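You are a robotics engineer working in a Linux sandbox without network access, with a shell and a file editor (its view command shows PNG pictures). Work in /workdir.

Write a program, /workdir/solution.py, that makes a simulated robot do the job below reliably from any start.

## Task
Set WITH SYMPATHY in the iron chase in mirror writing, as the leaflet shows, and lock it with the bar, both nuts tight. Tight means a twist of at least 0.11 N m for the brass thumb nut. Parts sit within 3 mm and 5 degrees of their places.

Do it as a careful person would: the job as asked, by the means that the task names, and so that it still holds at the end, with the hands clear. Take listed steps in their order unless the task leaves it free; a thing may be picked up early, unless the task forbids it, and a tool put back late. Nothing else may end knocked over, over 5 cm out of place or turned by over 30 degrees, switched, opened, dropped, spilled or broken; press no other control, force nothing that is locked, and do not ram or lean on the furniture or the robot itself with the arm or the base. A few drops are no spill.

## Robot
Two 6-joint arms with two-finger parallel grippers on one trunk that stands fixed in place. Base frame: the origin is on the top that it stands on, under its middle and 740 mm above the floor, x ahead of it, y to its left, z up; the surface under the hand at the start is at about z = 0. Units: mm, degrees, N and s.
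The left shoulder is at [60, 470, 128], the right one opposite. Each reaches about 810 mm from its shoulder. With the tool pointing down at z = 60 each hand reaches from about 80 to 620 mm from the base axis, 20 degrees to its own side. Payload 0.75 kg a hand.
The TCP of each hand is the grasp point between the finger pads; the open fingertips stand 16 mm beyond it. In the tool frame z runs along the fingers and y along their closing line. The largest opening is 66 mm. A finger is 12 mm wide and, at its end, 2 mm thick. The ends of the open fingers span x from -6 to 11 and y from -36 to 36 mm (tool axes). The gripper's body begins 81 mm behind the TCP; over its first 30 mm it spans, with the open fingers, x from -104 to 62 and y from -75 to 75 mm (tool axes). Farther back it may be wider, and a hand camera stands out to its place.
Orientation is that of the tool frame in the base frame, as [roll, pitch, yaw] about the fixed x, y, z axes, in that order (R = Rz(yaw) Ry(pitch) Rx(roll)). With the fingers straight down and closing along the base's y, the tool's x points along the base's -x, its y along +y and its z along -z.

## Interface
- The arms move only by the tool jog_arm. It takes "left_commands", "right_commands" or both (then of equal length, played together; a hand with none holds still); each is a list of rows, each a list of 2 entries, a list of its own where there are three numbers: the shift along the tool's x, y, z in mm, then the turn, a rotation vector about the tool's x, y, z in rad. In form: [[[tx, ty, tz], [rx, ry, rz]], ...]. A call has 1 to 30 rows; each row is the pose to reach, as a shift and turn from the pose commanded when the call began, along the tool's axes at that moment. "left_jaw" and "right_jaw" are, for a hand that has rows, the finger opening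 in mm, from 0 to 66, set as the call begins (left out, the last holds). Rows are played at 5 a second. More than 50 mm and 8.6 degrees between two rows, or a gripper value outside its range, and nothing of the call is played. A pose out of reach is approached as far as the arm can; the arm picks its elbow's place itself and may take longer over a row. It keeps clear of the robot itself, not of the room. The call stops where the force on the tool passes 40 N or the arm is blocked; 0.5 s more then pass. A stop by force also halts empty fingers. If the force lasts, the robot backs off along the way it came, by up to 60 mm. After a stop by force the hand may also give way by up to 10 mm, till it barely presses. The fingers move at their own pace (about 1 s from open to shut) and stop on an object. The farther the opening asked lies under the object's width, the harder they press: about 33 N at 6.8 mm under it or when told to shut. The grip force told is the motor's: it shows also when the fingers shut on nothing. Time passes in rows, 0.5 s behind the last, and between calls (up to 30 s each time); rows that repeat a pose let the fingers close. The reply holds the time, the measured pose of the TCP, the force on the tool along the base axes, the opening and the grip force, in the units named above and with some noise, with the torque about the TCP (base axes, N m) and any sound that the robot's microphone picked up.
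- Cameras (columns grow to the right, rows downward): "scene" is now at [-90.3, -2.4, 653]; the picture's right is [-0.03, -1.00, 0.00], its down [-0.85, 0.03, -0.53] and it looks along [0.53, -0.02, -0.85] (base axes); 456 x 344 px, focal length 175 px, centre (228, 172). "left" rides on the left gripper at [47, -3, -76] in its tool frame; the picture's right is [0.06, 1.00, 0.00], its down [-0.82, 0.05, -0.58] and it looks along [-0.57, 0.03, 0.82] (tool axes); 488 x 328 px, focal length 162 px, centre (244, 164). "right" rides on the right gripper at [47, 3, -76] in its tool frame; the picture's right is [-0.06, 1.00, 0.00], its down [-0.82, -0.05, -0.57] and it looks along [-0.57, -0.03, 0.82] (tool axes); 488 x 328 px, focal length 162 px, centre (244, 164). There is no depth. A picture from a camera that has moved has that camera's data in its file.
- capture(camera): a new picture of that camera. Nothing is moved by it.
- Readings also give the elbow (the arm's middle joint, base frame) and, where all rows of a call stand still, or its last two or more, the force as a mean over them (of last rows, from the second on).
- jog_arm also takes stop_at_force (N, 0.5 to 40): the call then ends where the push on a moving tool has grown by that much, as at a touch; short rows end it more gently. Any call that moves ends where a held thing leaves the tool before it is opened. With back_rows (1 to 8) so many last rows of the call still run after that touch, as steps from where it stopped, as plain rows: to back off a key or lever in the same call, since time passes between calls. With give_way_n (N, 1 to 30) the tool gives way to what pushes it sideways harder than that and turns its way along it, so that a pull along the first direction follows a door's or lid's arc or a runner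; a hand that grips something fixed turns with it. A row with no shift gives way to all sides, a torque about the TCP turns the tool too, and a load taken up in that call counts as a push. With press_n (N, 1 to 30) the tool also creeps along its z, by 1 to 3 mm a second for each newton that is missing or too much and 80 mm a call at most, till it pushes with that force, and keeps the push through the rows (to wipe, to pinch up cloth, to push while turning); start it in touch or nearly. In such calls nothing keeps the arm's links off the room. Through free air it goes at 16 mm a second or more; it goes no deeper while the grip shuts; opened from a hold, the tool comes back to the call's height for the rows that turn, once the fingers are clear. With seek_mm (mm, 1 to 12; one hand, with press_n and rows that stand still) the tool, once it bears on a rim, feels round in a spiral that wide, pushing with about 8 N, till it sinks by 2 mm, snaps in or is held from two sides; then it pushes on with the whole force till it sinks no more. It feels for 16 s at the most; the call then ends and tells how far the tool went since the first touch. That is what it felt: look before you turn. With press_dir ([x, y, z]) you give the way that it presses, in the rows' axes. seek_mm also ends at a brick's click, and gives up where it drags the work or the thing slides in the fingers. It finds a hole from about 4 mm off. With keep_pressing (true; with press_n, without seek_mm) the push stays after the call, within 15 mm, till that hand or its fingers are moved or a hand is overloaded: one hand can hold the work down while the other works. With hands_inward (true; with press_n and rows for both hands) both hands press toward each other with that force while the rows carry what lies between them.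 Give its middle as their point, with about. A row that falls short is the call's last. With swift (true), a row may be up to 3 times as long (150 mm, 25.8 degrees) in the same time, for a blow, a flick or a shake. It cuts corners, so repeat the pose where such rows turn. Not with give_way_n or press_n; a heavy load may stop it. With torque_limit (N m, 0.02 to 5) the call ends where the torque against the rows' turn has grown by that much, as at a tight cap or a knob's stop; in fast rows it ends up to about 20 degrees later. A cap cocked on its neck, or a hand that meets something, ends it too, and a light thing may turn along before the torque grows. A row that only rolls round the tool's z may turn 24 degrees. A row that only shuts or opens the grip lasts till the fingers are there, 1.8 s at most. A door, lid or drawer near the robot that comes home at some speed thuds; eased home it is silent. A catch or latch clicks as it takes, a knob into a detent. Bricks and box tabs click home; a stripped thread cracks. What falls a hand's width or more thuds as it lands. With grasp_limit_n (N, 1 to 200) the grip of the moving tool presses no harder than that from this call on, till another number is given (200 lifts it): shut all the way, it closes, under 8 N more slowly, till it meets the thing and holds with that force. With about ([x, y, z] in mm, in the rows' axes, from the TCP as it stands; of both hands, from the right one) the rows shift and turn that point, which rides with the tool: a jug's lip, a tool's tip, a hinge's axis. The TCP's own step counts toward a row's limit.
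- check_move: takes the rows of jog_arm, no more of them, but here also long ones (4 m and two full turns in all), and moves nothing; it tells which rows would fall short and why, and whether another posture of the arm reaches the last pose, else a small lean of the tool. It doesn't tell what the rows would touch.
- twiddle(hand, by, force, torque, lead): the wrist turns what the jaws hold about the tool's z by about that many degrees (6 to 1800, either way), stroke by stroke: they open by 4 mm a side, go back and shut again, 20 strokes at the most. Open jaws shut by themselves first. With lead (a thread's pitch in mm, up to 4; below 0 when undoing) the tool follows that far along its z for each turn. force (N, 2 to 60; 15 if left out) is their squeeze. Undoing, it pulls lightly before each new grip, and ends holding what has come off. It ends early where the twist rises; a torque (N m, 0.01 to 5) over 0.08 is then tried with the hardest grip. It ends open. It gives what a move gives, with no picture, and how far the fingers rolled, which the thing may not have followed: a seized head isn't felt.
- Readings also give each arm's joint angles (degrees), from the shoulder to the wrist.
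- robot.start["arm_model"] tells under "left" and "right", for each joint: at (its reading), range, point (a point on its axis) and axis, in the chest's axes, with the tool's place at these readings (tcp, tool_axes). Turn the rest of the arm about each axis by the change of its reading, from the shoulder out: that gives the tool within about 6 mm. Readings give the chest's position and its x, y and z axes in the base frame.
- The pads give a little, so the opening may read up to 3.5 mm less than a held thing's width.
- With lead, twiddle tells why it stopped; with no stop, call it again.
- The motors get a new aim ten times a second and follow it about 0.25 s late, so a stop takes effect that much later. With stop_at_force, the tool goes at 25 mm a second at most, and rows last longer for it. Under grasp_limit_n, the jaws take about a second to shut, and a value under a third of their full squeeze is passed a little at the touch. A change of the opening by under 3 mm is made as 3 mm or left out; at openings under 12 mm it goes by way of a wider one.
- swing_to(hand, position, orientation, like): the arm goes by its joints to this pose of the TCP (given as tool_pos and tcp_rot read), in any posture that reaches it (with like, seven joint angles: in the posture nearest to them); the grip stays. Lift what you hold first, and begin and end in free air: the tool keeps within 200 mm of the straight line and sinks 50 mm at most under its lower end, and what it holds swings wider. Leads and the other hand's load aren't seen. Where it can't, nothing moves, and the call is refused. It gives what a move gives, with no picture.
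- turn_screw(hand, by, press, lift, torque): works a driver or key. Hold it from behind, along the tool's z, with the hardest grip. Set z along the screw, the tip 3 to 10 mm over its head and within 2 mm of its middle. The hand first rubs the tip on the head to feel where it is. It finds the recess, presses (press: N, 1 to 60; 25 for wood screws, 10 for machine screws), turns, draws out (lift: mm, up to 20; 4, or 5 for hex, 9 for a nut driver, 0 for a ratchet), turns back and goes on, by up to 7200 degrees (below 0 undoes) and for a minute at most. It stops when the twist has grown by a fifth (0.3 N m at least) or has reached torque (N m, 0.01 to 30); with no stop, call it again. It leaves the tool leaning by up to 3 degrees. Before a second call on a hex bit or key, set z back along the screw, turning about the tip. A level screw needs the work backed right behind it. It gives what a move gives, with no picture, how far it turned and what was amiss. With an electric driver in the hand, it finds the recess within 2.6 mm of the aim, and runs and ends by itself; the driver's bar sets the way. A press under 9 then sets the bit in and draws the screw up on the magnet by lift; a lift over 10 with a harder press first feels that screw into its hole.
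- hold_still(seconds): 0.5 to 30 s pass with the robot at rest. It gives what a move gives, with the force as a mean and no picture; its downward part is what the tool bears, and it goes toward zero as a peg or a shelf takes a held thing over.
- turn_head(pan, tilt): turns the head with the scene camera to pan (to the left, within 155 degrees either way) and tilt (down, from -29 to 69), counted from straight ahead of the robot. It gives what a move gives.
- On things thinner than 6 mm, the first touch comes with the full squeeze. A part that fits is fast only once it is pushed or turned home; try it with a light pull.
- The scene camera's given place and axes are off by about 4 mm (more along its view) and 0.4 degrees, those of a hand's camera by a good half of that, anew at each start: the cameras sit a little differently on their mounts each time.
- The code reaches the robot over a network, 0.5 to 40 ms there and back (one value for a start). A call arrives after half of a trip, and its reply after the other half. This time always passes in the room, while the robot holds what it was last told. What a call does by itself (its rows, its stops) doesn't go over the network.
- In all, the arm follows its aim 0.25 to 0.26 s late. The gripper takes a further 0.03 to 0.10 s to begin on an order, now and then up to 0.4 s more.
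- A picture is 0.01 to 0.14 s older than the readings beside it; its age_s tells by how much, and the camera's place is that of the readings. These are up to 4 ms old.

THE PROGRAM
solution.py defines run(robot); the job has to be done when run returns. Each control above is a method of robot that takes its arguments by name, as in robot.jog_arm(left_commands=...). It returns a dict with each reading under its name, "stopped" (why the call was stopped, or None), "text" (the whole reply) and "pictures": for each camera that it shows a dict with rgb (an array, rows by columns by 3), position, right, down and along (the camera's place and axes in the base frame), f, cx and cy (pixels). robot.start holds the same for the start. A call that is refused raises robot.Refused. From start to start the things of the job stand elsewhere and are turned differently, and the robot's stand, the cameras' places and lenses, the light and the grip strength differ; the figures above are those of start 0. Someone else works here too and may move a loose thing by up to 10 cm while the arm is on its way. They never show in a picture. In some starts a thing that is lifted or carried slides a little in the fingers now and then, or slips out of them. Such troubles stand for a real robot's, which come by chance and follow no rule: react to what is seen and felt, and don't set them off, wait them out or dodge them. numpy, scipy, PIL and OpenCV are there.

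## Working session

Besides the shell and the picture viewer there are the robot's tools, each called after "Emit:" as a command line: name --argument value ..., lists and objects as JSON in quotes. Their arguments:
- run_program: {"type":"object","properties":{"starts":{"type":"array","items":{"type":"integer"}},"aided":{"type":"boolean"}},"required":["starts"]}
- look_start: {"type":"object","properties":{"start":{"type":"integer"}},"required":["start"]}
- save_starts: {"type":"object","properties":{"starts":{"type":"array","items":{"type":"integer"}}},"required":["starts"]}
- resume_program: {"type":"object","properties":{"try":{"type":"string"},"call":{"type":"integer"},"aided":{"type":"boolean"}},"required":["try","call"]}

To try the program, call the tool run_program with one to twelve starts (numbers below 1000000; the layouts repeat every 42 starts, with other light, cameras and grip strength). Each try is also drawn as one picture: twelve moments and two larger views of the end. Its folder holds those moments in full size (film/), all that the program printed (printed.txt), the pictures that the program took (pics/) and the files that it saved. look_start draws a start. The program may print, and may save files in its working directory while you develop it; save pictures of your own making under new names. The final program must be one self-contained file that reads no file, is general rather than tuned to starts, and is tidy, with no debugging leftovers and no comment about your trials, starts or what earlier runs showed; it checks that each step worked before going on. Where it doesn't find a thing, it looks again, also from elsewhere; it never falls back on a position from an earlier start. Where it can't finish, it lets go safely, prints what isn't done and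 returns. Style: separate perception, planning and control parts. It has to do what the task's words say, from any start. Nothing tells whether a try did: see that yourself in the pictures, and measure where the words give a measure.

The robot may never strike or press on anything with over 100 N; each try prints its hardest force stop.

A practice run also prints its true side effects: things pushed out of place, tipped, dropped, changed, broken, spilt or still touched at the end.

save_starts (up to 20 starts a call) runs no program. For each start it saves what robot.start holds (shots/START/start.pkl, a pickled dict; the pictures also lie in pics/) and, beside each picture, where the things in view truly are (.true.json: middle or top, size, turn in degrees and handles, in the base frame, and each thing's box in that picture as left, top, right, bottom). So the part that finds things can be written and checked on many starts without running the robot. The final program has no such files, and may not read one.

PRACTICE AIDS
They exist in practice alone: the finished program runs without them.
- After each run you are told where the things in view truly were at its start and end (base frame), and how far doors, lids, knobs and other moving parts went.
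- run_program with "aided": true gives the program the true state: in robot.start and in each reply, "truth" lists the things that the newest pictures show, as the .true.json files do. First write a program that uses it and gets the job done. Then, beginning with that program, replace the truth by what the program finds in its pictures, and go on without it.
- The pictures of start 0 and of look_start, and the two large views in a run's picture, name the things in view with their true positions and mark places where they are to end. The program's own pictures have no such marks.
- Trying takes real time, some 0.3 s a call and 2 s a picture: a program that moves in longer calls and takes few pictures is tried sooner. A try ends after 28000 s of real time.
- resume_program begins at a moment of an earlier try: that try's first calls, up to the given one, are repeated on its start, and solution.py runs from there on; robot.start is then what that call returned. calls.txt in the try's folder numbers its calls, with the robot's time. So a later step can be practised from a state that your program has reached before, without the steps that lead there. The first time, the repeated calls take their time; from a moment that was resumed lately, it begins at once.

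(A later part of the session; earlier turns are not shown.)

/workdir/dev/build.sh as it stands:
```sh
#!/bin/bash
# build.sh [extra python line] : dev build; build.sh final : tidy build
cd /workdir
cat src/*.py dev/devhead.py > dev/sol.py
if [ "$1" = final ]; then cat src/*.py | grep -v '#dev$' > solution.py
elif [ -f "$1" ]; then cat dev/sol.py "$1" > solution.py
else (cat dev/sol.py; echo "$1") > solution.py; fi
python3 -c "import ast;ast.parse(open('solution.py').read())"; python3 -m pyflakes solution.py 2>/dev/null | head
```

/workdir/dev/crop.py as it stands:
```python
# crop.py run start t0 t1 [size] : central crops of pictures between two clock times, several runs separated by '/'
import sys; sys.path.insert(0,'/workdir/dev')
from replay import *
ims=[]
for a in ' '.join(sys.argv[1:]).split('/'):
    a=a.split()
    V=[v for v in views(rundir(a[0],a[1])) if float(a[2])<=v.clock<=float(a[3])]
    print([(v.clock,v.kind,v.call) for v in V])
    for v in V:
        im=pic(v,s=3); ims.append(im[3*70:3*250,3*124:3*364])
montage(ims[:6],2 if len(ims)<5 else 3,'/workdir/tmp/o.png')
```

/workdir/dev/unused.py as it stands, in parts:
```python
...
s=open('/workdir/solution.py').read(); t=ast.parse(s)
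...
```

View /workdir/runs/037_start200/film.png

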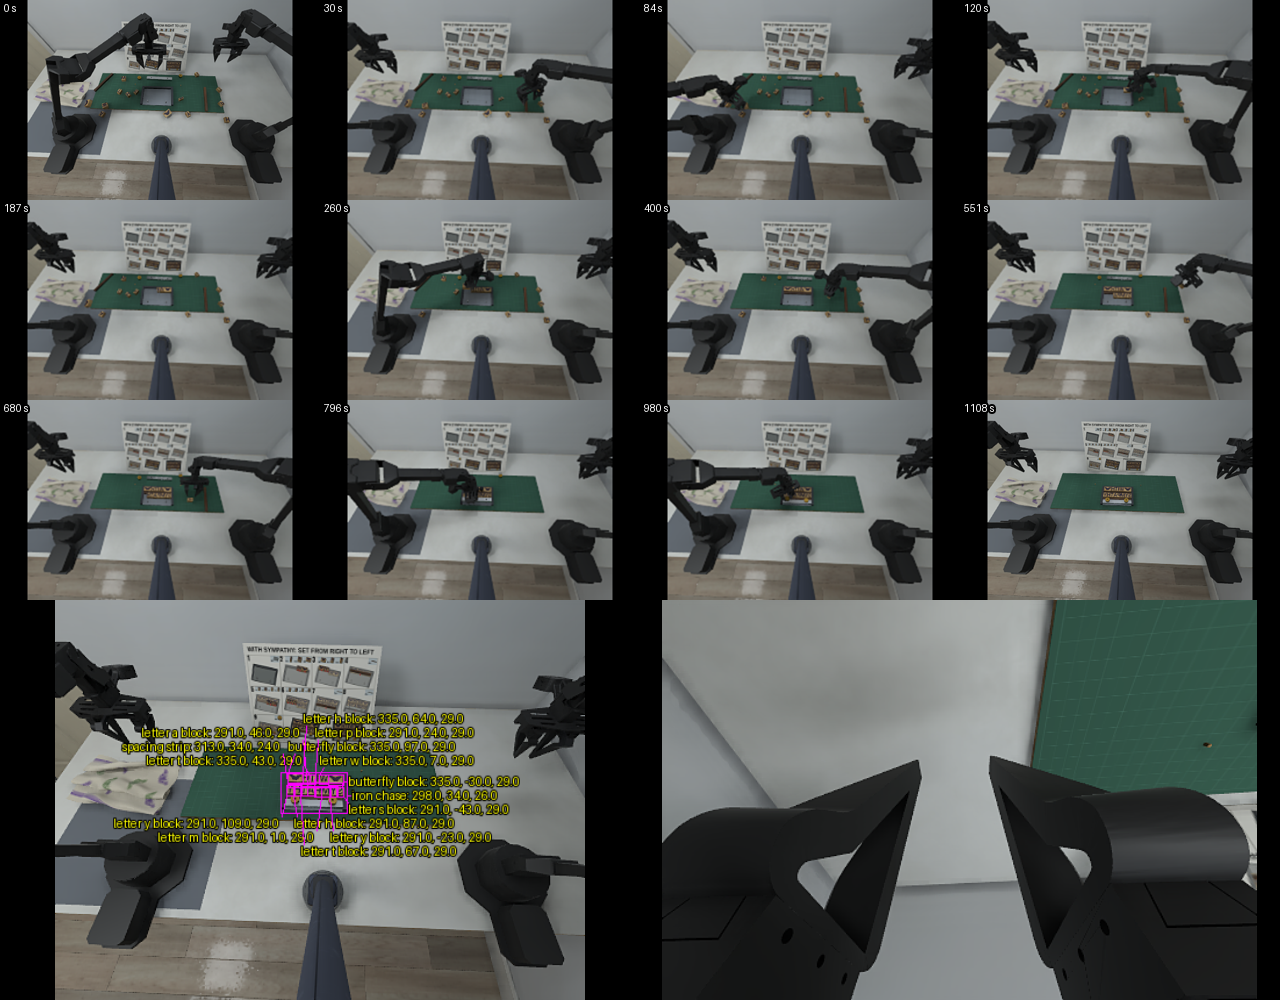

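```bash
cd /workdir && python3 dev/crop.py 37 200 153 186 && echo ok
```

```text
[(156.8, 'pick', 152), (175.9, 'held', 165), (184.8, 'rest', 173)]
ok
```

View /workdir/tmp/o.png

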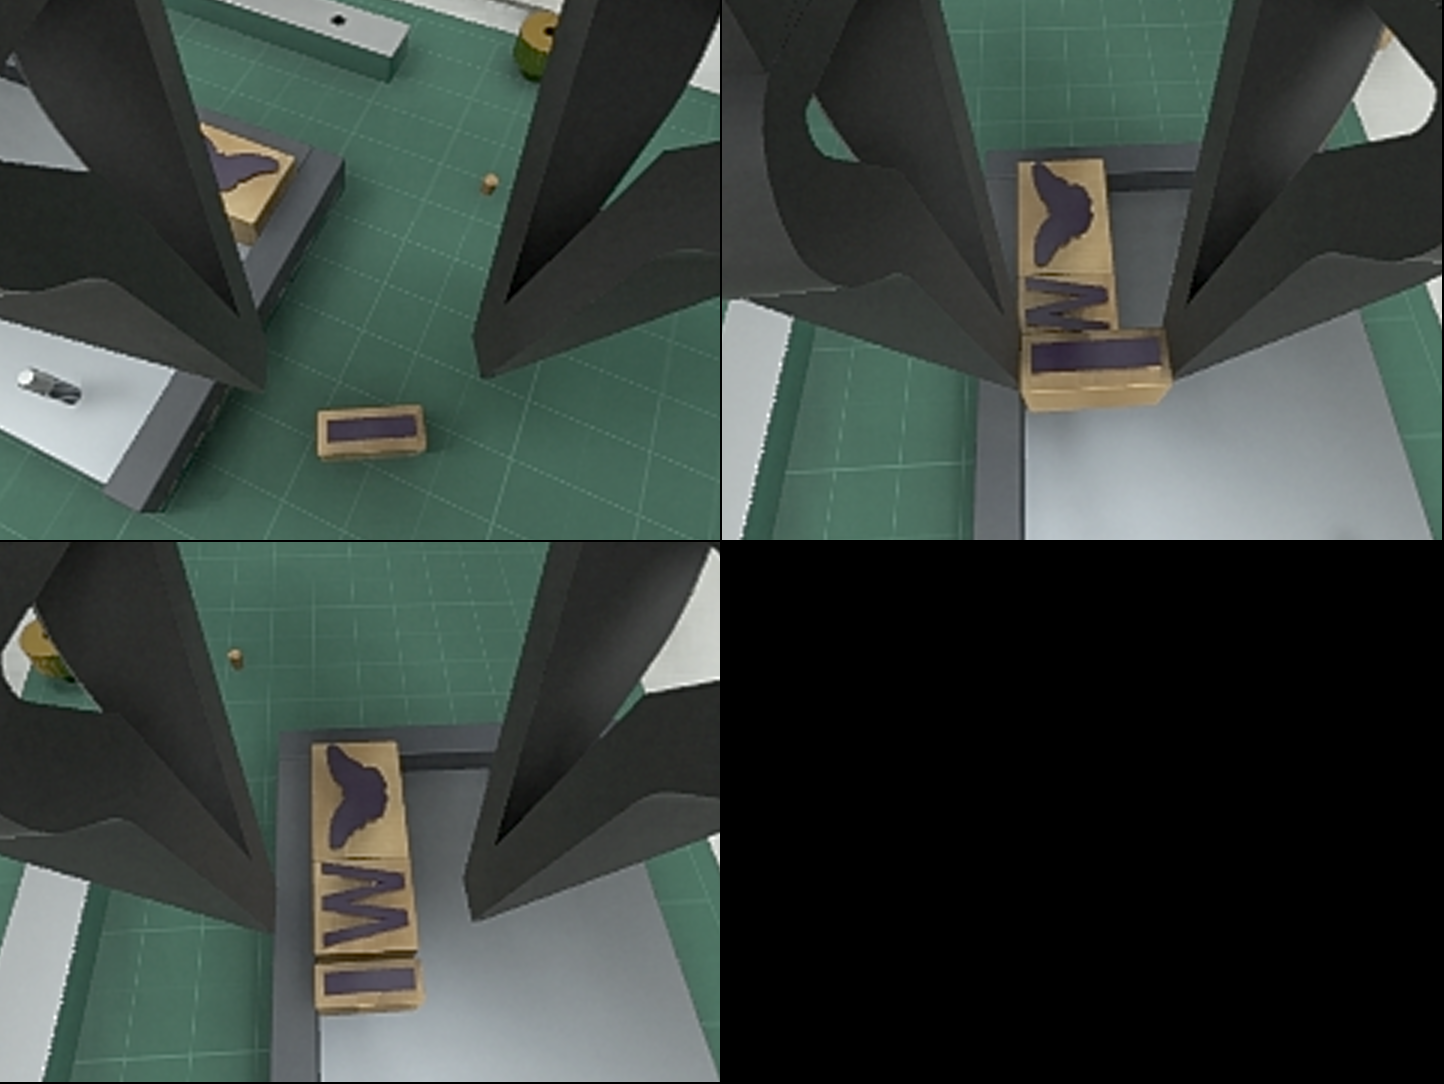

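```bash
cd /workdir && cp -r src tmp/src_037 && grep -v '#dev$' src/70_arm.py && grep -v '#dev$' src/50_chain.py
```

```text
# ======================================================================================================
# Control
# ======================================================================================================

LEVERS = np.array([25.0, 25.0, 55.0])
DIP = 3 * DEG
# A strip looks square, but its sides are 13 and 14 mm apart. A grip that reads less than this is across the 13.
STRIP_NARROW = 12.35


class Trouble(Exception):
    """A step didn't go as planned."""


class Arm:
    """Moves one arm to true poses, allowing for its calibration and its joints' sag and friction."""

    def __init__(self, robot, name, base):
        self.robot, self.name = robot, name
        start, picture = robot.start, robot.start['pictures'][name]
        self.chain = Chain(start['arm_model'][name], start['chest position'])
        self.joints, self.opening = self.chain.solve(self.chain.start), start[name + '_opening']
        self.calibration = Calibration(self.chain, base, inverse(self.chain.start) @ reported_pose(picture),
                                       (picture['f'], picture['cx'], picture['cy']), self.joints)
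        self.aim = self.joints.copy()
        self.bias = np.zeros(6)
        self.anchor = np.eye(4)
        self.reply = start
        self.in_step = self.parked = False
        self.load = self.held = None

    def tool_at(self, joints):
        return self.anchor @ self.calibration.tool(joints)

    def tool(self):
        return self.tool_at(self.joints)

    def solve(self, tool):
        return self.calibration.joints(inverse(self.anchor) @ tool)

    def _read(self, reply):
        rotation = Rotation.from_euler('xyz', reply[self.name + '_tcp_rot'], degrees=True).as_matrix()
        joints = self.chain.solve(pose(rotation, reply[self.name + '_tool_pos']))
        self.joints = self.joints if np.isnan(joints).any() else joints
        self.opening, self.reply = reply[self.name + '_opening'], reply

    def _lag(self, joints, direction):
        """Where the joints come to rest, counted from their aim, after moving in these directions."""
        load = np.sin(joints[1])
        sag = np.array([0, 0.6 + 0.65 * load, 0.52, 0, -0.04, 0])
        friction = np.array([0.13, 0.44 + 0.47 * load, 0.38, 0.13, 0.19, 0.18])
        return (sag - direction * friction) * DEG + self.bias

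    def resume_aim(self):
        """After a stop the commanded pose isn't known; this sets it anew where the arm stands."""
        aim = self.joints - self._lag(self.joints, 0)
        frame = self.chain.forward(aim)
        angles = Rotation.from_matrix(frame[:3, :3]).as_euler('xyz', degrees=True)
        try:
            self._read(self.robot.swing_to(hand=self.name, position=frame[:3, 3].tolist(), orientation=angles.tolist(),
                                           like=self.reply[self.name + '_joint angles']))
            self.aim, self.in_step = aim, True
        except self.robot.Refused:
            pass

    def _rows(self, aims):
        """The rows for these aims; their turns run on past half a circle."""
        origin, rows, last = inverse(self.chain.forward(self.aim)), [], np.zeros(3)
        for aim in aims:
            step = origin @ self.chain.forward(aim)
            vector = turn_vector(step[:3, :3])
            last = min(vector, vector - 2 * np.pi * unit(vector), key=lambda choice: np.linalg.norm(choice - last))
            rows.append([step[:3, 3].tolist(), last.tolist()])
        return {self.name + '_commands': rows}

    def permits(self, path):
        """Asks the robot whether the hand stays well clear of its own arm on a path that folds that arm."""
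        path = np.array(path)
        if folding(path).max() < 142 * DEG:
            return True
        some = path[np.unique(np.linspace(0, len(path) - 1, 29).round().astype(int))]
        some[:, 2] += 1.2 * DEG
        try:
            return "the robot's body" not in self.robot.check_move(**self._rows(some))['text']
        except self.robot.Refused:
            return True

    def play(self, aims, **options):
        """Plays a list of joint aims as rows."""
        for first in range(0, len(aims), 30):
            batch = aims[first:first + 30]
            try:
                self._read(self.robot.jog_arm(**self._rows(batch), **options))
            except self.robot.Refused as refusal:
                raise Trouble(f'a move of the {self.name} arm was refused: {refusal}')
            self.aim = batch[-1]
            if self.reply['stopped'] or 'out of reach' in self.reply['text']:
                self.aim, self.in_step = self.joints, False
                raise Trouble(f"the {self.name} arm was stopped: {self.reply['stopped'] or 'out of reach'}")

    def follow(self, path, step=70.0, free=True, rest=0, **options):
        """Goes through the postures of a path, at most step mm a row, starting and ending gently."""
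        if self.chain.slack(np.array(path)).min() < -6 * DEG:
            raise Trouble(f'the {self.name} arm cannot reach that far')
        corners = [self.joints] + list(path)
        dense = np.vstack([np.linspace(a, b, 10, endpoint=False) for a, b in zip(corners, corners[1:])] + [corners[-1]])
        frames = [self.chain.forward(joints) for joints in dense]
        gaps = np.array([difference(b, a) for a, b in zip(frames, frames[1:])])
        lengths = np.maximum(np.linalg.norm(gaps[:, :3], axis=1), 230 * np.linalg.norm(gaps[:, 3:], axis=1))
        along = np.r_[0, np.cumsum(lengths + 1e-6)]
        count = int(np.ceil(along[-1] / step + 0.8))
        speeds = np.minimum(1, np.minimum(np.arange(1, count + 1) * 0.6, np.arange(count, 0, -1) * 0.4))
        marks = np.cumsum(speeds) / speeds.sum() * along[-1]
        postures = np.array([np.interp(marks, along, column) for column in dense.T]).T
        direction, aims = np.zeros(6), []
        for before, after in zip([self.joints] + list(postures), postures):
            direction = np.clip(direction + (after - before) / (0.08 * DEG), -1, 1)
            aims.append(after - self._lag(after, direction))
        self.play(aims + aims[-1:] * rest, swift=step > 22, **options)
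        if free:
            moved = np.abs(direction) > 0.9
            self.bias += 0.3 * moved * np.clip(self.joints - postures[-1], -0.5 * DEG, 0.5 * DEG)

    def line(self, target):
        """The postures along the straight way from the tool's pose to a target."""
        start = self.tool()
        gap = difference(target, start)
        count = 1 + int(max(np.linalg.norm(gap[:3]) / 15, np.linalg.norm(gap[3:]) / (8 * DEG)))
        return [self.solve(nudged(start, gap * i / count)) for i in range(1, count + 1)]

    def reach(self, target, step=20.0, **options):
        self.follow(self.line(target), step, **options)

    def creep(self, target, step=5.0):
        """A slow straight move that may end in touch with something."""
        self.reach(target, step, free=False, stop_at_force=22)

    def miss(self, target, give=0.0, joints=None):
        """How far the tool is from a pose; heights within give count as right."""
        gap = difference(target, self.tool_at(self.joints if joints is None else joints))
        return max(np.hypot(np.linalg.norm(gap[:2]), max(abs(gap[2]) - give, 0)), np.linalg.norm(gap[3:] * LEVERS))

    def _correction(self, target, tolerance, give):
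        """A posture near enough to a pose, if it can be by moving the wrist alone, whose joints are the finest."""
        tool, weights = self.tool(), np.r_[1, 1, 1 / (1 + give / tolerance), LEVERS]
        slopes = np.array([difference(self.tool_at(self.joints + 1e-4 * axis), tool) for axis in np.eye(6)])
        slopes *= weights / 1e-4
        for coarse in ([], [0], [2], [1], [0, 2], [0, 1], [0, 1, 2]):
            goal, used = self.joints.copy(), coarse + [3, 4, 5]
            goal[used] += np.linalg.lstsq(slopes[used].T, difference(target, tool) * weights, rcond=None)[0]
            if self.miss(target, 0.8 * give, goal) < 0.7 * tolerance:
                break
        return goal

    def settle(self, target, tolerance, give=0.5, tries=6):
        """Closes in on a near pose: joints that are well off are made to slip, the others to creep."""
        for _ in range(tries):
            if self.miss(target, give) < tolerance:
                break
            goal = self._correction(target, tolerance, give)
            push = np.clip((goal - self.joints) / (0.1 * DEG), -1, 1)
            kick, rest = goal - self._lag(goal, push), goal - self._lag(goal, 0)
            self.play([(self.aim + kick) / 2, kick, kick, (kick + rest) / 2, rest, rest])
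            self.bias += 0.3 * (np.abs(push) == 1) * np.clip(self.joints - goal, -0.3 * DEG, 0.3 * DEG)
        return self.miss(target, give)

    def set_jaw(self, width):
        """Moves the fingers while the joints are aimed so that they neither press nor slip."""
        if not self.in_step:
            self.resume_aim()
        rest = self.joints - self._lag(self.joints, 0)
        self.play([(self.aim + rest) / 2, rest])
        self.play([rest] * 2, **{self.name + '_jaw': float(np.clip(width, 0, 66))})

    def roll_range(self):
        """How far the wrist can roll each way where it stands."""
        ends = []
        for limit in (-165 * DEG, 165 * DEG):
            paths = [np.linspace(self.joints, np.r_[self.joints[:5], angle], 20)
                     for angle in np.linspace(limit, self.joints[5], 10)]
            ends.append(next(filter(self.permits, paths), paths[-1])[-1, 5])
        return ends

    def twist(self):
        """The torque on the wrist's roll in N m, from how far that joint trails its aim, less its friction."""
        return 0.145 * ((self.aim[5] - self.joints[5]) / DEG - 0.4)

    def look(self):
        """Takes a hand picture; where the mat places it, that also corrects the tool's pose nearby."""
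        picture = self.robot.capture(camera=self.name)['pictures'][self.name]
        view = self.calibration.locate(picture, self.opening, self.load is None)
        self.joints = view.joints
        self.anchor = view.frame @ inverse(self.calibration.tool(view.joints) @ self.calibration.mount)
        if self.load:
            self.load.frame = self.tool() @ self.held
        return view


# ======================================================================================================
# Planning
# ======================================================================================================

def folding(joints):
    """How far postures curl the hand in toward the arm's own column, which it meets at about 158 degrees."""
    return joints[..., 2] + 0.35 * joints[..., 4]


class Chain:
    """An arm's nominal kinematics: waist, shoulder, elbow, forearm roll, wrist pitch and wrist roll."""

    WAIST_ROOM = np.array([-76.5, 65]) * DEG

    def __init__(self, model, chest):
        points = np.array(model['point']) + chest
        tool = pose(np.array(model['tool_axes']).T, np.array(model['tcp']) + chest)
        self.shoulder = points[1]
        self.lengths = np.linalg.norm(np.diff([points[1], points[3], points[5], tool[:3, 3]], axis=0), axis=1)
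        self.start = pose(Rotation.from_matrix(tool[:3, :3]).as_matrix(), tool[:3, 3])
        self.limits = np.delete(model['range'], 2, axis=0).T * DEG
        self.limits[:, 1:3] += (self.solve(self.start) - np.delete(model['at'], 2) * DEG)[1:3]
        self.limits[:, 0] = np.sort(np.sign(self.shoulder[1]) * self.WAIST_ROOM)

    def links(self, joints):
        """The tool's pose, and each joint's axis and pivot."""
        waist = rz(joints[0])
        upper = waist @ ry(joints[1])
        fore = upper @ ry(joints[2])
        wrist = fore @ rz(joints[3]) @ ry(joints[4])
        elbow = self.shoulder + self.lengths[0] * upper[:, 2]
        centre = elbow + self.lengths[1] * fore[:, 2]
        return (pose(wrist @ rz(joints[5]), centre + self.lengths[2] * wrist[:, 2]),
                np.array([UP, waist[:, 1], waist[:, 1], fore[:, 2], wrist[:, 1], wrist[:, 2]]),
                np.array([self.shoulder, self.shoulder, elbow, centre, centre, centre]))

    def forward(self, joints):
        return self.links(joints)[0]

    def solve(self, tools):
        """The postures for one or many tool poses; not a number where a pose is out of reach."""
        upper, fore, hand = self.lengths
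        x, y, z = np.moveaxis(tools[..., :3, 3] - hand * tools[..., :3, 2] - self.shoulder, -1, 0)
        bend = (x * x + y * y + z * z - upper ** 2 - fore ** 2) / (2 * upper * fore)
        waist, elbow = np.arctan2(y, x), np.arccos(np.where(np.abs(bend) > 1, np.nan, bend))
        shoulder = np.arctan2(np.hypot(x, y), z) - np.arctan2(fore * np.sin(elbow), upper + fore * bend)
        first, second, third = np.moveaxis(tools[..., :3, :3], -2, 0)
        for_waist, for_pitch = waist[..., None], (shoulder + elbow)[..., None]
        ahead = np.cos(for_waist) * first + np.sin(for_waist) * second
        aside = np.cos(for_waist) * second - np.sin(for_waist) * first
        under = np.cos(for_pitch) * ahead - np.sin(for_pitch) * third
        along = np.sin(for_pitch) * ahead + np.cos(for_pitch) * third
        return np.stack([waist, shoulder, elbow, np.arctan2(aside[..., 2], under[..., 2]),
                         np.arccos(np.clip(along[..., 2], -1, 1)), np.arctan2(along[..., 1], -along[..., 0])], -1)

    def slack(self, joints):
        """How far postures are from the joints' limits, a stretched elbow and a straight wrist."""
        low = np.maximum(self.limits[0], np.array([-120, -180, 12, -100, 12, -180]) * DEG)
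        high = np.minimum(self.limits[1], np.array([120, 180, 180, 100, 180, 180]) * DEG)
        return np.nan_to_num(np.minimum(joints - low, high - joints).min(-1), nan=-np.pi)
```

```bash
cd /workdir && grep -v '#dev$' src/60_plan.py
```

```text
SAFE_HEIGHT = 60.0
PUSH_OPENING, NUT_OPENING = 56, 35
NEVER = np.inf
STANCES = [np.eye(3)] + [turned(angle) for turned in (ry, rx) for angle in (np.pi / 2, -np.pi / 2)] + [rx(np.pi)]
NUT_HOLD = pose(ry(np.pi), (3.3, 0, NUT_HALF[2] - 15 + TIP[2]))
Pick = collections.namedtuple('Pick', 'cost arm grasp opening')
Move = collections.namedtuple('Move', 'cost part pick target rest')


class Grasp(collections.namedtuple('Grasp', 'hold width cost roll', defaults=[0.0])):
    """The tool's pose on a part. Fingers that come in rolled aside turn the part to themselves as they shut."""

    @property
    def entry(self):
        return self.hold @ pose(rx(self.roll), TIP) @ shift(*-TIP) if self.roll else self.hold


def grasp_at(tip, closing, approach, width, cost):
    return Grasp(pose(np.c_[np.cross(closing, approach), closing, approach], tip) @ shift(*-TIP), width, cost)


def shallow_grasps(shape, axis, top, depth, pitches):
    """Grasps from above whose fingertips reach just so deep, as the chase's walls allow no more."""
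    return [grasp_at((top - depth + 5 * abs(np.sin(pitch))) * UP, sign * np.eye(3)[axis],
                     turn(pitch * np.eye(3)[axis]) @ -UP, 2 * shape.half[axis], (pitch / (25 * DEG)) ** 2)
            for pitch in np.array(pitches) * DEG for sign in (-1, 1)]


def slid(grasps, distances):
    return [Grasp(shift(y=distance) @ grasp.hold, grasp.width, grasp.cost + abs(distance) / 20)
            for distance in distances for grasp in grasps]


@functools.lru_cache
def setting_grasps(shape):
    """The grasps in which a part can be put in its place."""
    if shape is NUT:
        return [Grasp(yaw @ NUT_HOLD, 2 * NUT_HALF[0], 0) for yaw in symmetries(NUT)]
    if shape is BAR:
        return shallow_grasps(shape, 0, shape.half[2], 9, (0, -12, 12, -24, 24))
    if shape is STRIP:
        return slid(shallow_grasps(shape, 0, shape.half[2], 6, (0, -12, 12, -24, 24)), (0, -22, 22))
    return shallow_grasps(shape, 1, shape.half[2] - GLYPH_HEIGHT, 6.3, (0, -10, 10, -20, 20, -30, 30))


@functools.lru_cache
def carrying_grasps(shape):
    """Grasps through a part's middle from all round it."""
    if shape is NUT:
        closings, tip = [(rz(yaw)[:, 0], 2 * NUT_HALF[0], 0) for yaw in np.arange(0, 180, 30) * DEG], 3 * UP
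    else:
        axes = (0, 2) if shape in (STRIP, BAR) else (0, 1, 2)
        closings, tip = [(np.eye(3)[axis], 2 * shape.half[axis], axis == 2) for axis in axes], -UP
    grasps = [grasp_at(tip, sign * closing, turn(angle * closing) @ (np.eye(3)[0] if closing[2] else -UP), width, cost)
              for closing, width, cost in closings for sign in (-1, 1) for angle in np.arange(0, 360, 10) * DEG]
    if shape is STRIP:
        return slid([grasp._replace(hold=grasp.hold @ shift(z=-2)) for grasp in grasps], (0, -35, 35, -70, 70))
    return grasps


@functools.lru_cache
def awkward_grasps(shape):
    """Grasps for a part that is hemmed in: nearer to its outside, off its middle or with the hand leaning away."""
    grasps = []
    for hold, width, cost, _ in carrying_grasps(shape):
        spare = max((shape.half / (np.abs(hold[:3, 2]) + 1e-6)).min() - 6, 0)
        for back in (0, 1):
            for aside, roll in ((0, 0), (-4, 0), (4, 0), (0, -10), (0, 10), (0, -18), (0, 18)):
                extra = 2 * back + abs(roll + aside) / 5
                grasps.append(Grasp(hold @ shift(aside, 0, -back * spare), width, cost + extra, roll * DEG))
    return grasps


def release_room(shape):
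    """How much wider than a part the fingers open to let go of it."""
    return 5 if shape in (STRIP, BAR) else 11


def backed_off(tools, height=SAFE_HEIGHT + 18):
    """The poses from which the tool comes in along its fingers, and from which its camera sees the goal."""
    tips = tools[..., 2, 3] + tools[..., 2, :3] @ TIP
    result = np.array(tools)
    result[..., :3, 3] -= tools[..., :3, 2] * 48
    result[..., 2, 3] += np.maximum(height - tips + 48 * tools[..., 2, 2], 0)
    return result


class Planner:
    """Chooses grasps, resting places, ways and viewpoints that the arms reach and that touch nothing."""

    def __init__(self, bench, arms, base):
        self.bench, self.arms, self.base = bench, arms, base
        self.failures = []
        self.fixtures = [MAT_SOLID, (base @ shift(z=300), np.array([50, 50, 300]))]
        self.fixtures += [(shift(47, y, MAT_TOP + 4), np.array([3.5, 3.5, 4])) for y in (-152, 152)]
        for arm in arms:
            foot = base @ shift(*arm.chain.shoulder[:2])
            self.fixtures += [(foot @ pose(rz(yaw * DEG)), np.array([101, 42, 16])) for yaw in (0, 45, 90, 135)]
            self.fixtures += [(foot @ pose(rz(yaw * DEG)), np.array([58, 45, 160])) for yaw in (0, 60, 120)]

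    def obstacles(self, *but):
        return self.fixtures + [solid for part in self.bench.parts if part not in but for solid in part.solids()]

    def is_clear(self, tool, opening, part):
        """Whether a hand at this pose touches nothing but the part."""
        return clearance(tool, hand_points(round(opening)), self.obstacles(part)) > 0

    def strain(self, arm, tools):
        """What it costs an arm to work at these poses; infinite where it can't."""
        joints, above = arm.solve(tools), arm.solve(backed_off(tools))
        slack = np.minimum(arm.chain.slack(joints), arm.chain.slack(above))
        tilt = np.arccos(np.clip(-tools[..., 2, 2], -1, 1))
        wrist = tools[..., :2, 3] - 130 * tools[..., :2, 2]
        crowding = sum(np.exp((160 - np.linalg.norm(wrist - column[:2, 3], axis=-1)) / 30)
                       for column in (self.base, arm.calibration.shoulder))
        cost = 3 * np.exp(-np.maximum(slack, 0) / (7 * DEG)) + (tilt / (30 * DEG)) ** 2 + np.minimum(crowding, 5)
        cost = cost + (np.maximum(65 * DEG - np.nan_to_num(joints[..., 2]), 0) / (25 * DEG)) ** 2
        cost = cost + np.exp((np.maximum(folding(joints), folding(above)) - 155 * DEG) / (2 * DEG))
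        for failed_arm, failed in self.failures:
            if failed_arm is arm:
                apart = np.linalg.norm((tools - failed)[..., :3, :] * (40, 40, 40, 1), axis=(-2, -1))
                cost = cost + 3 * np.exp(-(apart / 25) ** 2)
        return np.where((slack > 2 * DEG) & (tilt < 52 * DEG), cost, NEVER)

    def _arc(self, arm, start, end, points):
        """Postures from one to another, lifted where the hand or its load would sink on the way."""
        turns = np.abs(end - start) / DEG
        postures = np.linspace(start, end, 2 + int(turns[:5].max() / 6 + turns[5] / 20))
        tools = np.array([arm.tool_at(joints) for joints in postures])
        lowest = (tools[:, 2, :3] @ points[:, :3].T).min(1) + tools[:, 2, 3]
        floor = np.clip(max(lowest[0], lowest[-1]), SAFE_HEIGHT, SAFE_HEIGHT + 15)
        tools[1:-1, 2, 3] += np.maximum(floor - lowest[1:-1], 0)
        return list(arm.solve(tools[1:]))

    def route(self, arm, start, goal, load=None, carried=None, before=(), after=(), room=4.0):
        """A free way from a posture to a tool pose, or None; the robot is asked about the whole trip."""
        points = hand_points(66) if load is None else np.vstack([hand_points(50), load])
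        solids, end = self.obstacles(carried), arm.solve(goal)
        ends = [arm.tool_at(start), goal]
        raised = [shift(z=max(150 - tool[2, 3], 0)) @ tool for tool in ends]
        central = [shift(x=np.clip(-10 - tool[0, 3], -110, 130)) @ tool for tool in raised]
        for vias in ([], raised, central, central[:1], central[1:]):
            stops = [start] + [arm.solve(tool) for tool in vias] + [end]
            if arm.chain.slack(np.array(stops[1:])).min() <= 0:
                continue
            path = [joints for a, b in zip(stops, stops[1:]) for joints in self._arc(arm, a, b, points)]
            if (arm.chain.slack(np.array(path)).min() > -4 * DEG
                    and all(clearance(arm.tool_at(joints), points, solids) > room for joints in path[:-1])
                    and arm.permits([*before, *path, *after])):
                return path
        return None

    def _pick(self, part, arm, grasp, cost):
        """The pick with the widest opening that leaves the fingers room, or None."""
        tool, solids = part.frame @ grasp.entry, self.obstacles(part)
        shut = clearance(tool, hand_points(round(grasp.width)), solids)
        for spare in (14, 9, 6) if shut > 1 else ():
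            room = min(shut, clearance(tool, hand_points(round(grasp.width + spare)), solids))
            if room > (1 if spare == 6 else min(shut - 0.5, 2.5)):
                return Pick(cost + 3 * np.exp(-room / 1.5) + (14 - spare) / 10, arm, grasp, round(grasp.width + spare))
        return None

    def _picks(self, part, grasps, extra=None):
        tools, picks = part.frame @ np.array([grasp.entry for grasp in grasps]), []
        for arm in self.arms:
            costs = self.strain(arm, tools) + [grasp.cost for grasp in grasps] + (extra[arm] if extra else 0)
            picks += [self._pick(part, arm, grasps[index], costs[index]) for index in np.nonzero(costs < NEVER)[0]]
        return sorted(filter(None, picks), key=lambda pick: pick.cost)

    def _workable(self, move):
        arm, hold = move.pick.arm, move.pick.grasp.hold
        take, leave = move.part.frame @ move.pick.grasp.entry, move.target @ hold
        above, load = arm.solve(backed_off(take)), load_points(move.part.shape, inverse(hold))
        there = self.route(arm, arm.joints, backed_off(take), after=[arm.solve(take)])
        return there is not None and self.route(arm, above, shift(z=55) @ leave, load, move.part, there,
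                                                [arm.solve(leave)]) is not None

    def _setting_costs(self, shape, goals):
        """For each arm and setting grasp, the cheapest of the goals and its cost."""
        grasps = setting_grasps(shape)
        tools = np.array(goals)[:, None] @ np.array([grasp.hold for grasp in grasps])
        free = np.array([[clearance(tool, hand_points(40), self.fixtures) > 2 for tool in row] for row in tools])
        costs = {arm: np.where(free, self.strain(arm, tools), NEVER) for arm in self.arms}
        return grasps, {arm: costs[arm].min(0) for arm in costs}, {arm: costs[arm].argmin(0) for arm in costs}

    def direct(self, part, goals):
        """A move that takes a part straight to one of its goals, or None."""
        grasps, costs, best = self._setting_costs(part.shape, goals)
        for pick in self._picks(part, grasps, costs)[:8]:
            index = next(index for index, grasp in enumerate(grasps) if grasp is pick.grasp)
            move = Move(pick.cost, part, pick, goals[best[pick.arm][index]], None)
            if self._workable(move):
                return move
        return None

    def _free_spots(self, part):
        """Places on the mat with room round them, and a cost for how crowded each is."""
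        spots = lattice(np.arange(-115.0, 116, 23), np.arange(-375.0, 376, 25), [MAT_TOP + 6])
        room = (MAT_HALF + 25 - np.abs(spots[:, :2])).min(1)
        for frame, half in self.obstacles(part)[1:]:
            room = np.minimum(room, np.linalg.norm(np.maximum(np.abs(apply(inverse(frame), spots)) - half, 0), axis=1))
        return spots[room > 26] * (1, 1, 0), 4 * np.exp((26 - room[room > 26]) / 14)

    @staticmethod
    def _releases(shape, pick, stance):
        """The ways to hold a part on or nearly on a face so that it settles there, each with a cost."""
        closing, approach = pick.grasp.hold[:3, 1:3].T
        if abs(stance[2] @ closing) < 0.1:
            footing = 7 if shape is NUT else np.abs(np.cross(stance[2], closing)) @ shape.half
            steadiness = max(np.arctan2(footing, np.abs(stance[2]) @ shape.half) / DEG - 15, 0) * (footing < 30)
            tilts = [tilt * closing for tilt in (0, -10, 10, -20, 20) if abs(tilt) <= steadiness]
        else:
            tilts = [np.array([0, tilt, 0]) for tilt in {BAR: (-45, 45), STRIP: (-40, 40)}.get(shape, ())]
        for tilt in tilts:
            rotation = stance @ turn(tilt * DEG)
            foot = -np.sign(rotation[2].round(3)) * shape.half
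            release = pose(rotation, stance @ foot * (1, 1, 0) - rotation @ foot)
            if shape is NUT and stance[2, 2] > 0.9:
                release[2, 3] -= 5.8 * np.sin(lean(release))
            if rotation[2] @ approach < -np.cos((51 if shape is STRIP else 46) * DEG):
                yield tilt @ tilt / 14 ** 2, release

    def _restings(self, part, picks, goals=None):
        """Moves that lay a part down elsewhere, the best first: upright, and where it can then be set."""
        spots, crowding = self._free_spots(part)
        yaws = np.arange(0, 360, 30) * DEG
        places = np.array([pose(rz(yaw), spot + MAT_TOP * UP) for spot in spots for yaw in yaws])
        ways = np.linalg.norm(places[:, :3, 3] - part.centre, axis=1)
        worth = np.repeat(crowding, len(yaws)) + ways / 400 + 2 * (ways < 30)
        if goals:
            grasps, costs, _ = self._setting_costs(part.shape, goals)
            tools = places[:, None] @ shift(z=part.shape.half[2]) @ np.array([grasp.hold for grasp in grasps])
            onward = [self.strain(arm, tools) + costs[arm] + [grasp.cost for grasp in grasps] for arm in self.arms]
            worth += np.minimum(np.min(onward, (0, 2)), 15)
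            worth += np.linalg.norm(places[:, :3, 3] - goals[0][:3, 3], axis=1) / 400
        solids, load = self.obstacles(part), load_points(part.shape, np.eye(4))

        def has_room(move):
            hand = hand_points(round(move.pick.grasp.width + release_room(part.shape) - 1))
            return (clearance(move.target @ move.pick.grasp.hold, hand, solids) > 1.5
                    and clearance(shift(z=3) @ move.target, load, solids[1:]) > 8)

        for stance in STANCES[:1] if part.shape in (STRIP, BAR) else STANCES:
            moves, rest = [], pose(stance, np.abs(stance[2]) @ part.shape.half * UP)
            for pick in picks:
                for cost, release in self._releases(part.shape, pick, stance):
                    total = pick.cost + cost + worth + self.strain(pick.arm, places @ release @ pick.grasp.hold)
                    moves += [Move(total[index], part, pick, places[index] @ release, places[index] @ rest)
                              for index in np.argsort(total)[:12 + 400 // len(picks)] if total[index] < NEVER]
            yield from itertools.islice(filter(has_room, sorted(moves, key=lambda move: move.cost)[:600]), 12)

    def relay(self, part, goals=None):
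        """A move that takes a part to a better place on the mat, or None."""
        for grasps in (carrying_grasps, awkward_grasps):
            picks = self._picks(part, grasps(part.shape))[:120]
            move = next(filter(self._workable, self._restings(part, picks, goals)), None) if picks else None
            if move:
                return move
        return None

    def unload(self, arm):
        """A move that lays down what a hand holds, or None."""
        hold, load = inverse(arm.held), load_points(arm.load.shape, arm.held)
        moves = self._restings(arm.load, [Pick(0, arm, Grasp(hold, arm.opening + 1, 0), 0)])
        return next((move for move in moves
                     if self.route(arm, arm.joints, shift(z=55) @ move.target @ hold, load, arm.load)), None)

    def make_room(self, part):
        """A move that takes away a loose neighbour of a part that can't be gripped."""
        points, lift = load_points(part.shape, np.eye(4)), shift(z=50)
        gaps = {other: clearance(lift @ part.frame, points, [(lift @ frame, half) for frame, half in other.solids()])
                for other in self.bench.loose if other is not part}
        near = sorted((other for other in gaps if gaps[other] < 20), key=gaps.get)
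        return next(filter(None, map(self.relay, near[:3])), None)

    def next_move(self, parts, goals):
        """The next move toward having one of the parts at a goal: straight there, by the mat, or a neighbour away."""
        for plan in (lambda part: self.direct(part, goals), lambda part: self.relay(part, goals), self.make_room):
            moves = list(filter(None, map(plan, parts)))
            if moves:
                return min(moves, key=lambda move: move.cost)
        return None

    def push(self, slot):
        """The arm and the tool pose at which open fingers just touch a strip that lies in its place."""
        tools, tips = [], hand_points(PUSH_OPENING)[:, :3]
        for tilt in np.array([-10, 0, 10, 20]) * DEG:
            tool = pose(tool_down(0, tilt), (0, 0, 6 - STRIP_HALF[2])) @ shift(*-TIP)
            low = apply(tool, tips)[apply(tool, tips)[:, 2] < STRIP_HALF[2] + 1]
            behind = shift(-low[:, 0].max() - STRIP_HALF[0] - ROUNDING)
            tools.append(self.bench.chase.frame @ slot.frame @ behind @ tool)
        return self.easiest(tools)

    def easiest(self, tools):
        """The arm and the one of these tool poses that suit each other best."""
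        choices = [(cost + arm.parked + np.abs(arm.solve(tool) - arm.joints)[5] / 3, arm, tool)
                   for arm in self.arms for cost, tool in zip(self.strain(arm, np.array(tools)), tools) if cost < NEVER]
        return min(choices, key=lambda choice: choice[0])[1:] if choices else None

    def viewpoints(self, points, normals, count, heights, tilts, pitch, seen=(), arms=None):
        """Picks arms and tool poses whose pictures together show these bits of surface best."""
        reach = 1.3 * max(heights)
        axes = [np.arange(low - reach, high + reach, pitch) for low, high in zip(points.min(0)[:2], points.max(0)[:2])]
        places = lattice(*axes, heights)
        places = places[(places[:, 0] > -300) & (places[:, 0] < 140)]
        rotations = [tool_down(yaw, tilt) for yaw in np.arange(0, 360, 30) * DEG for tilt in np.array(tilts) * DEG]
        tools = np.tile(np.array([pose(rotation) for rotation in rotations]), (len(places), 1, 1))
        tools[:, :3, 3] = np.repeat(places, len(rotations), axis=0)
        arms = arms or self.arms
        strains = np.array([self.strain(arm, tools) + 0.5 * arm.parked for arm in arms])
        usable = np.nonzero(strains.min(0) < 6)[0]
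        usable = RANDOM.permutation(usable)[:int(1.2e6 / len(points))]
        tools, strain, takers = tools[usable], strains.min(0)[usable], strains.argmin(0)[usable]

        def shown(cameras):
            sight = np.float32(points)[None] - np.float32(cameras[:, None, :3, 3])
            distance = np.linalg.norm(sight, axis=-1)
            x, y, z = np.moveaxis(sight @ np.float32(cameras[:, :3, :3]), -1, 0)
            past_fingers = (y < -0.3 * z) | (np.abs(x) < 0.22 * z + 0.25 * np.maximum(y, 0))
            free = (np.abs(x) < 1.3 * z) & (np.abs(y) < 0.9 * z) & past_fingers
            facing = np.maximum(-(sight * np.float32(normals)).sum(-1) / distance, 0)
            return free * (facing * 150 / np.maximum(distance, 130)) ** 2

        showing = shown(tools @ np.array([arm.calibration.mount for arm in arms])[takers])
        need = np.exp(-1.5 * shown(np.array([view.frame for view in seen])).sum(0)) if seen else np.ones(len(points))
        showing, chosen, solids = 1 - np.exp(-1.5 * showing), [], self.obstacles()
        for _ in range(count):
            merit = showing @ np.float32(need) * np.exp(-strain / 12)
            for index in np.argsort(-merit)[:40]:
                arm, strain[index] = arms[takers[index]], NEVER
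                if clearance(tools[index], hand_points(66), solids) > 12 and self.route(arm, arm.joints, tools[index]):
                    chosen.append((arm, tools[index]))
                    need = need * (1 - showing[index])
                    break
        return chosen
```

```bash
cd /workdir && dev/build.sh final && python3 dev/unused.py; grep -c '#dev' solution.py; grep -n "say(\|rep(\|KIND\|desc(\|open(\|pickle\|\.note(" solution.py | head; wc solution.py; awk 'length>120' solution.py | wc -l; python3 -c "
import importlib.util,time
t=time.time(); s=importlib.util.spec_from_file_location('s','solution.py'); m=importlib.util.module_from_spec(s); s.loader.exec_module(m); print('import ok',time.time()-t)"; md5sum solution.py
```

```text
unused import numpy
undefined set()
0
  2483  15983 131734 solution.py
0
import ok 0.4354381561279297
888cbe44912449ea6d93ecdc1d5ca968  solution.py
```

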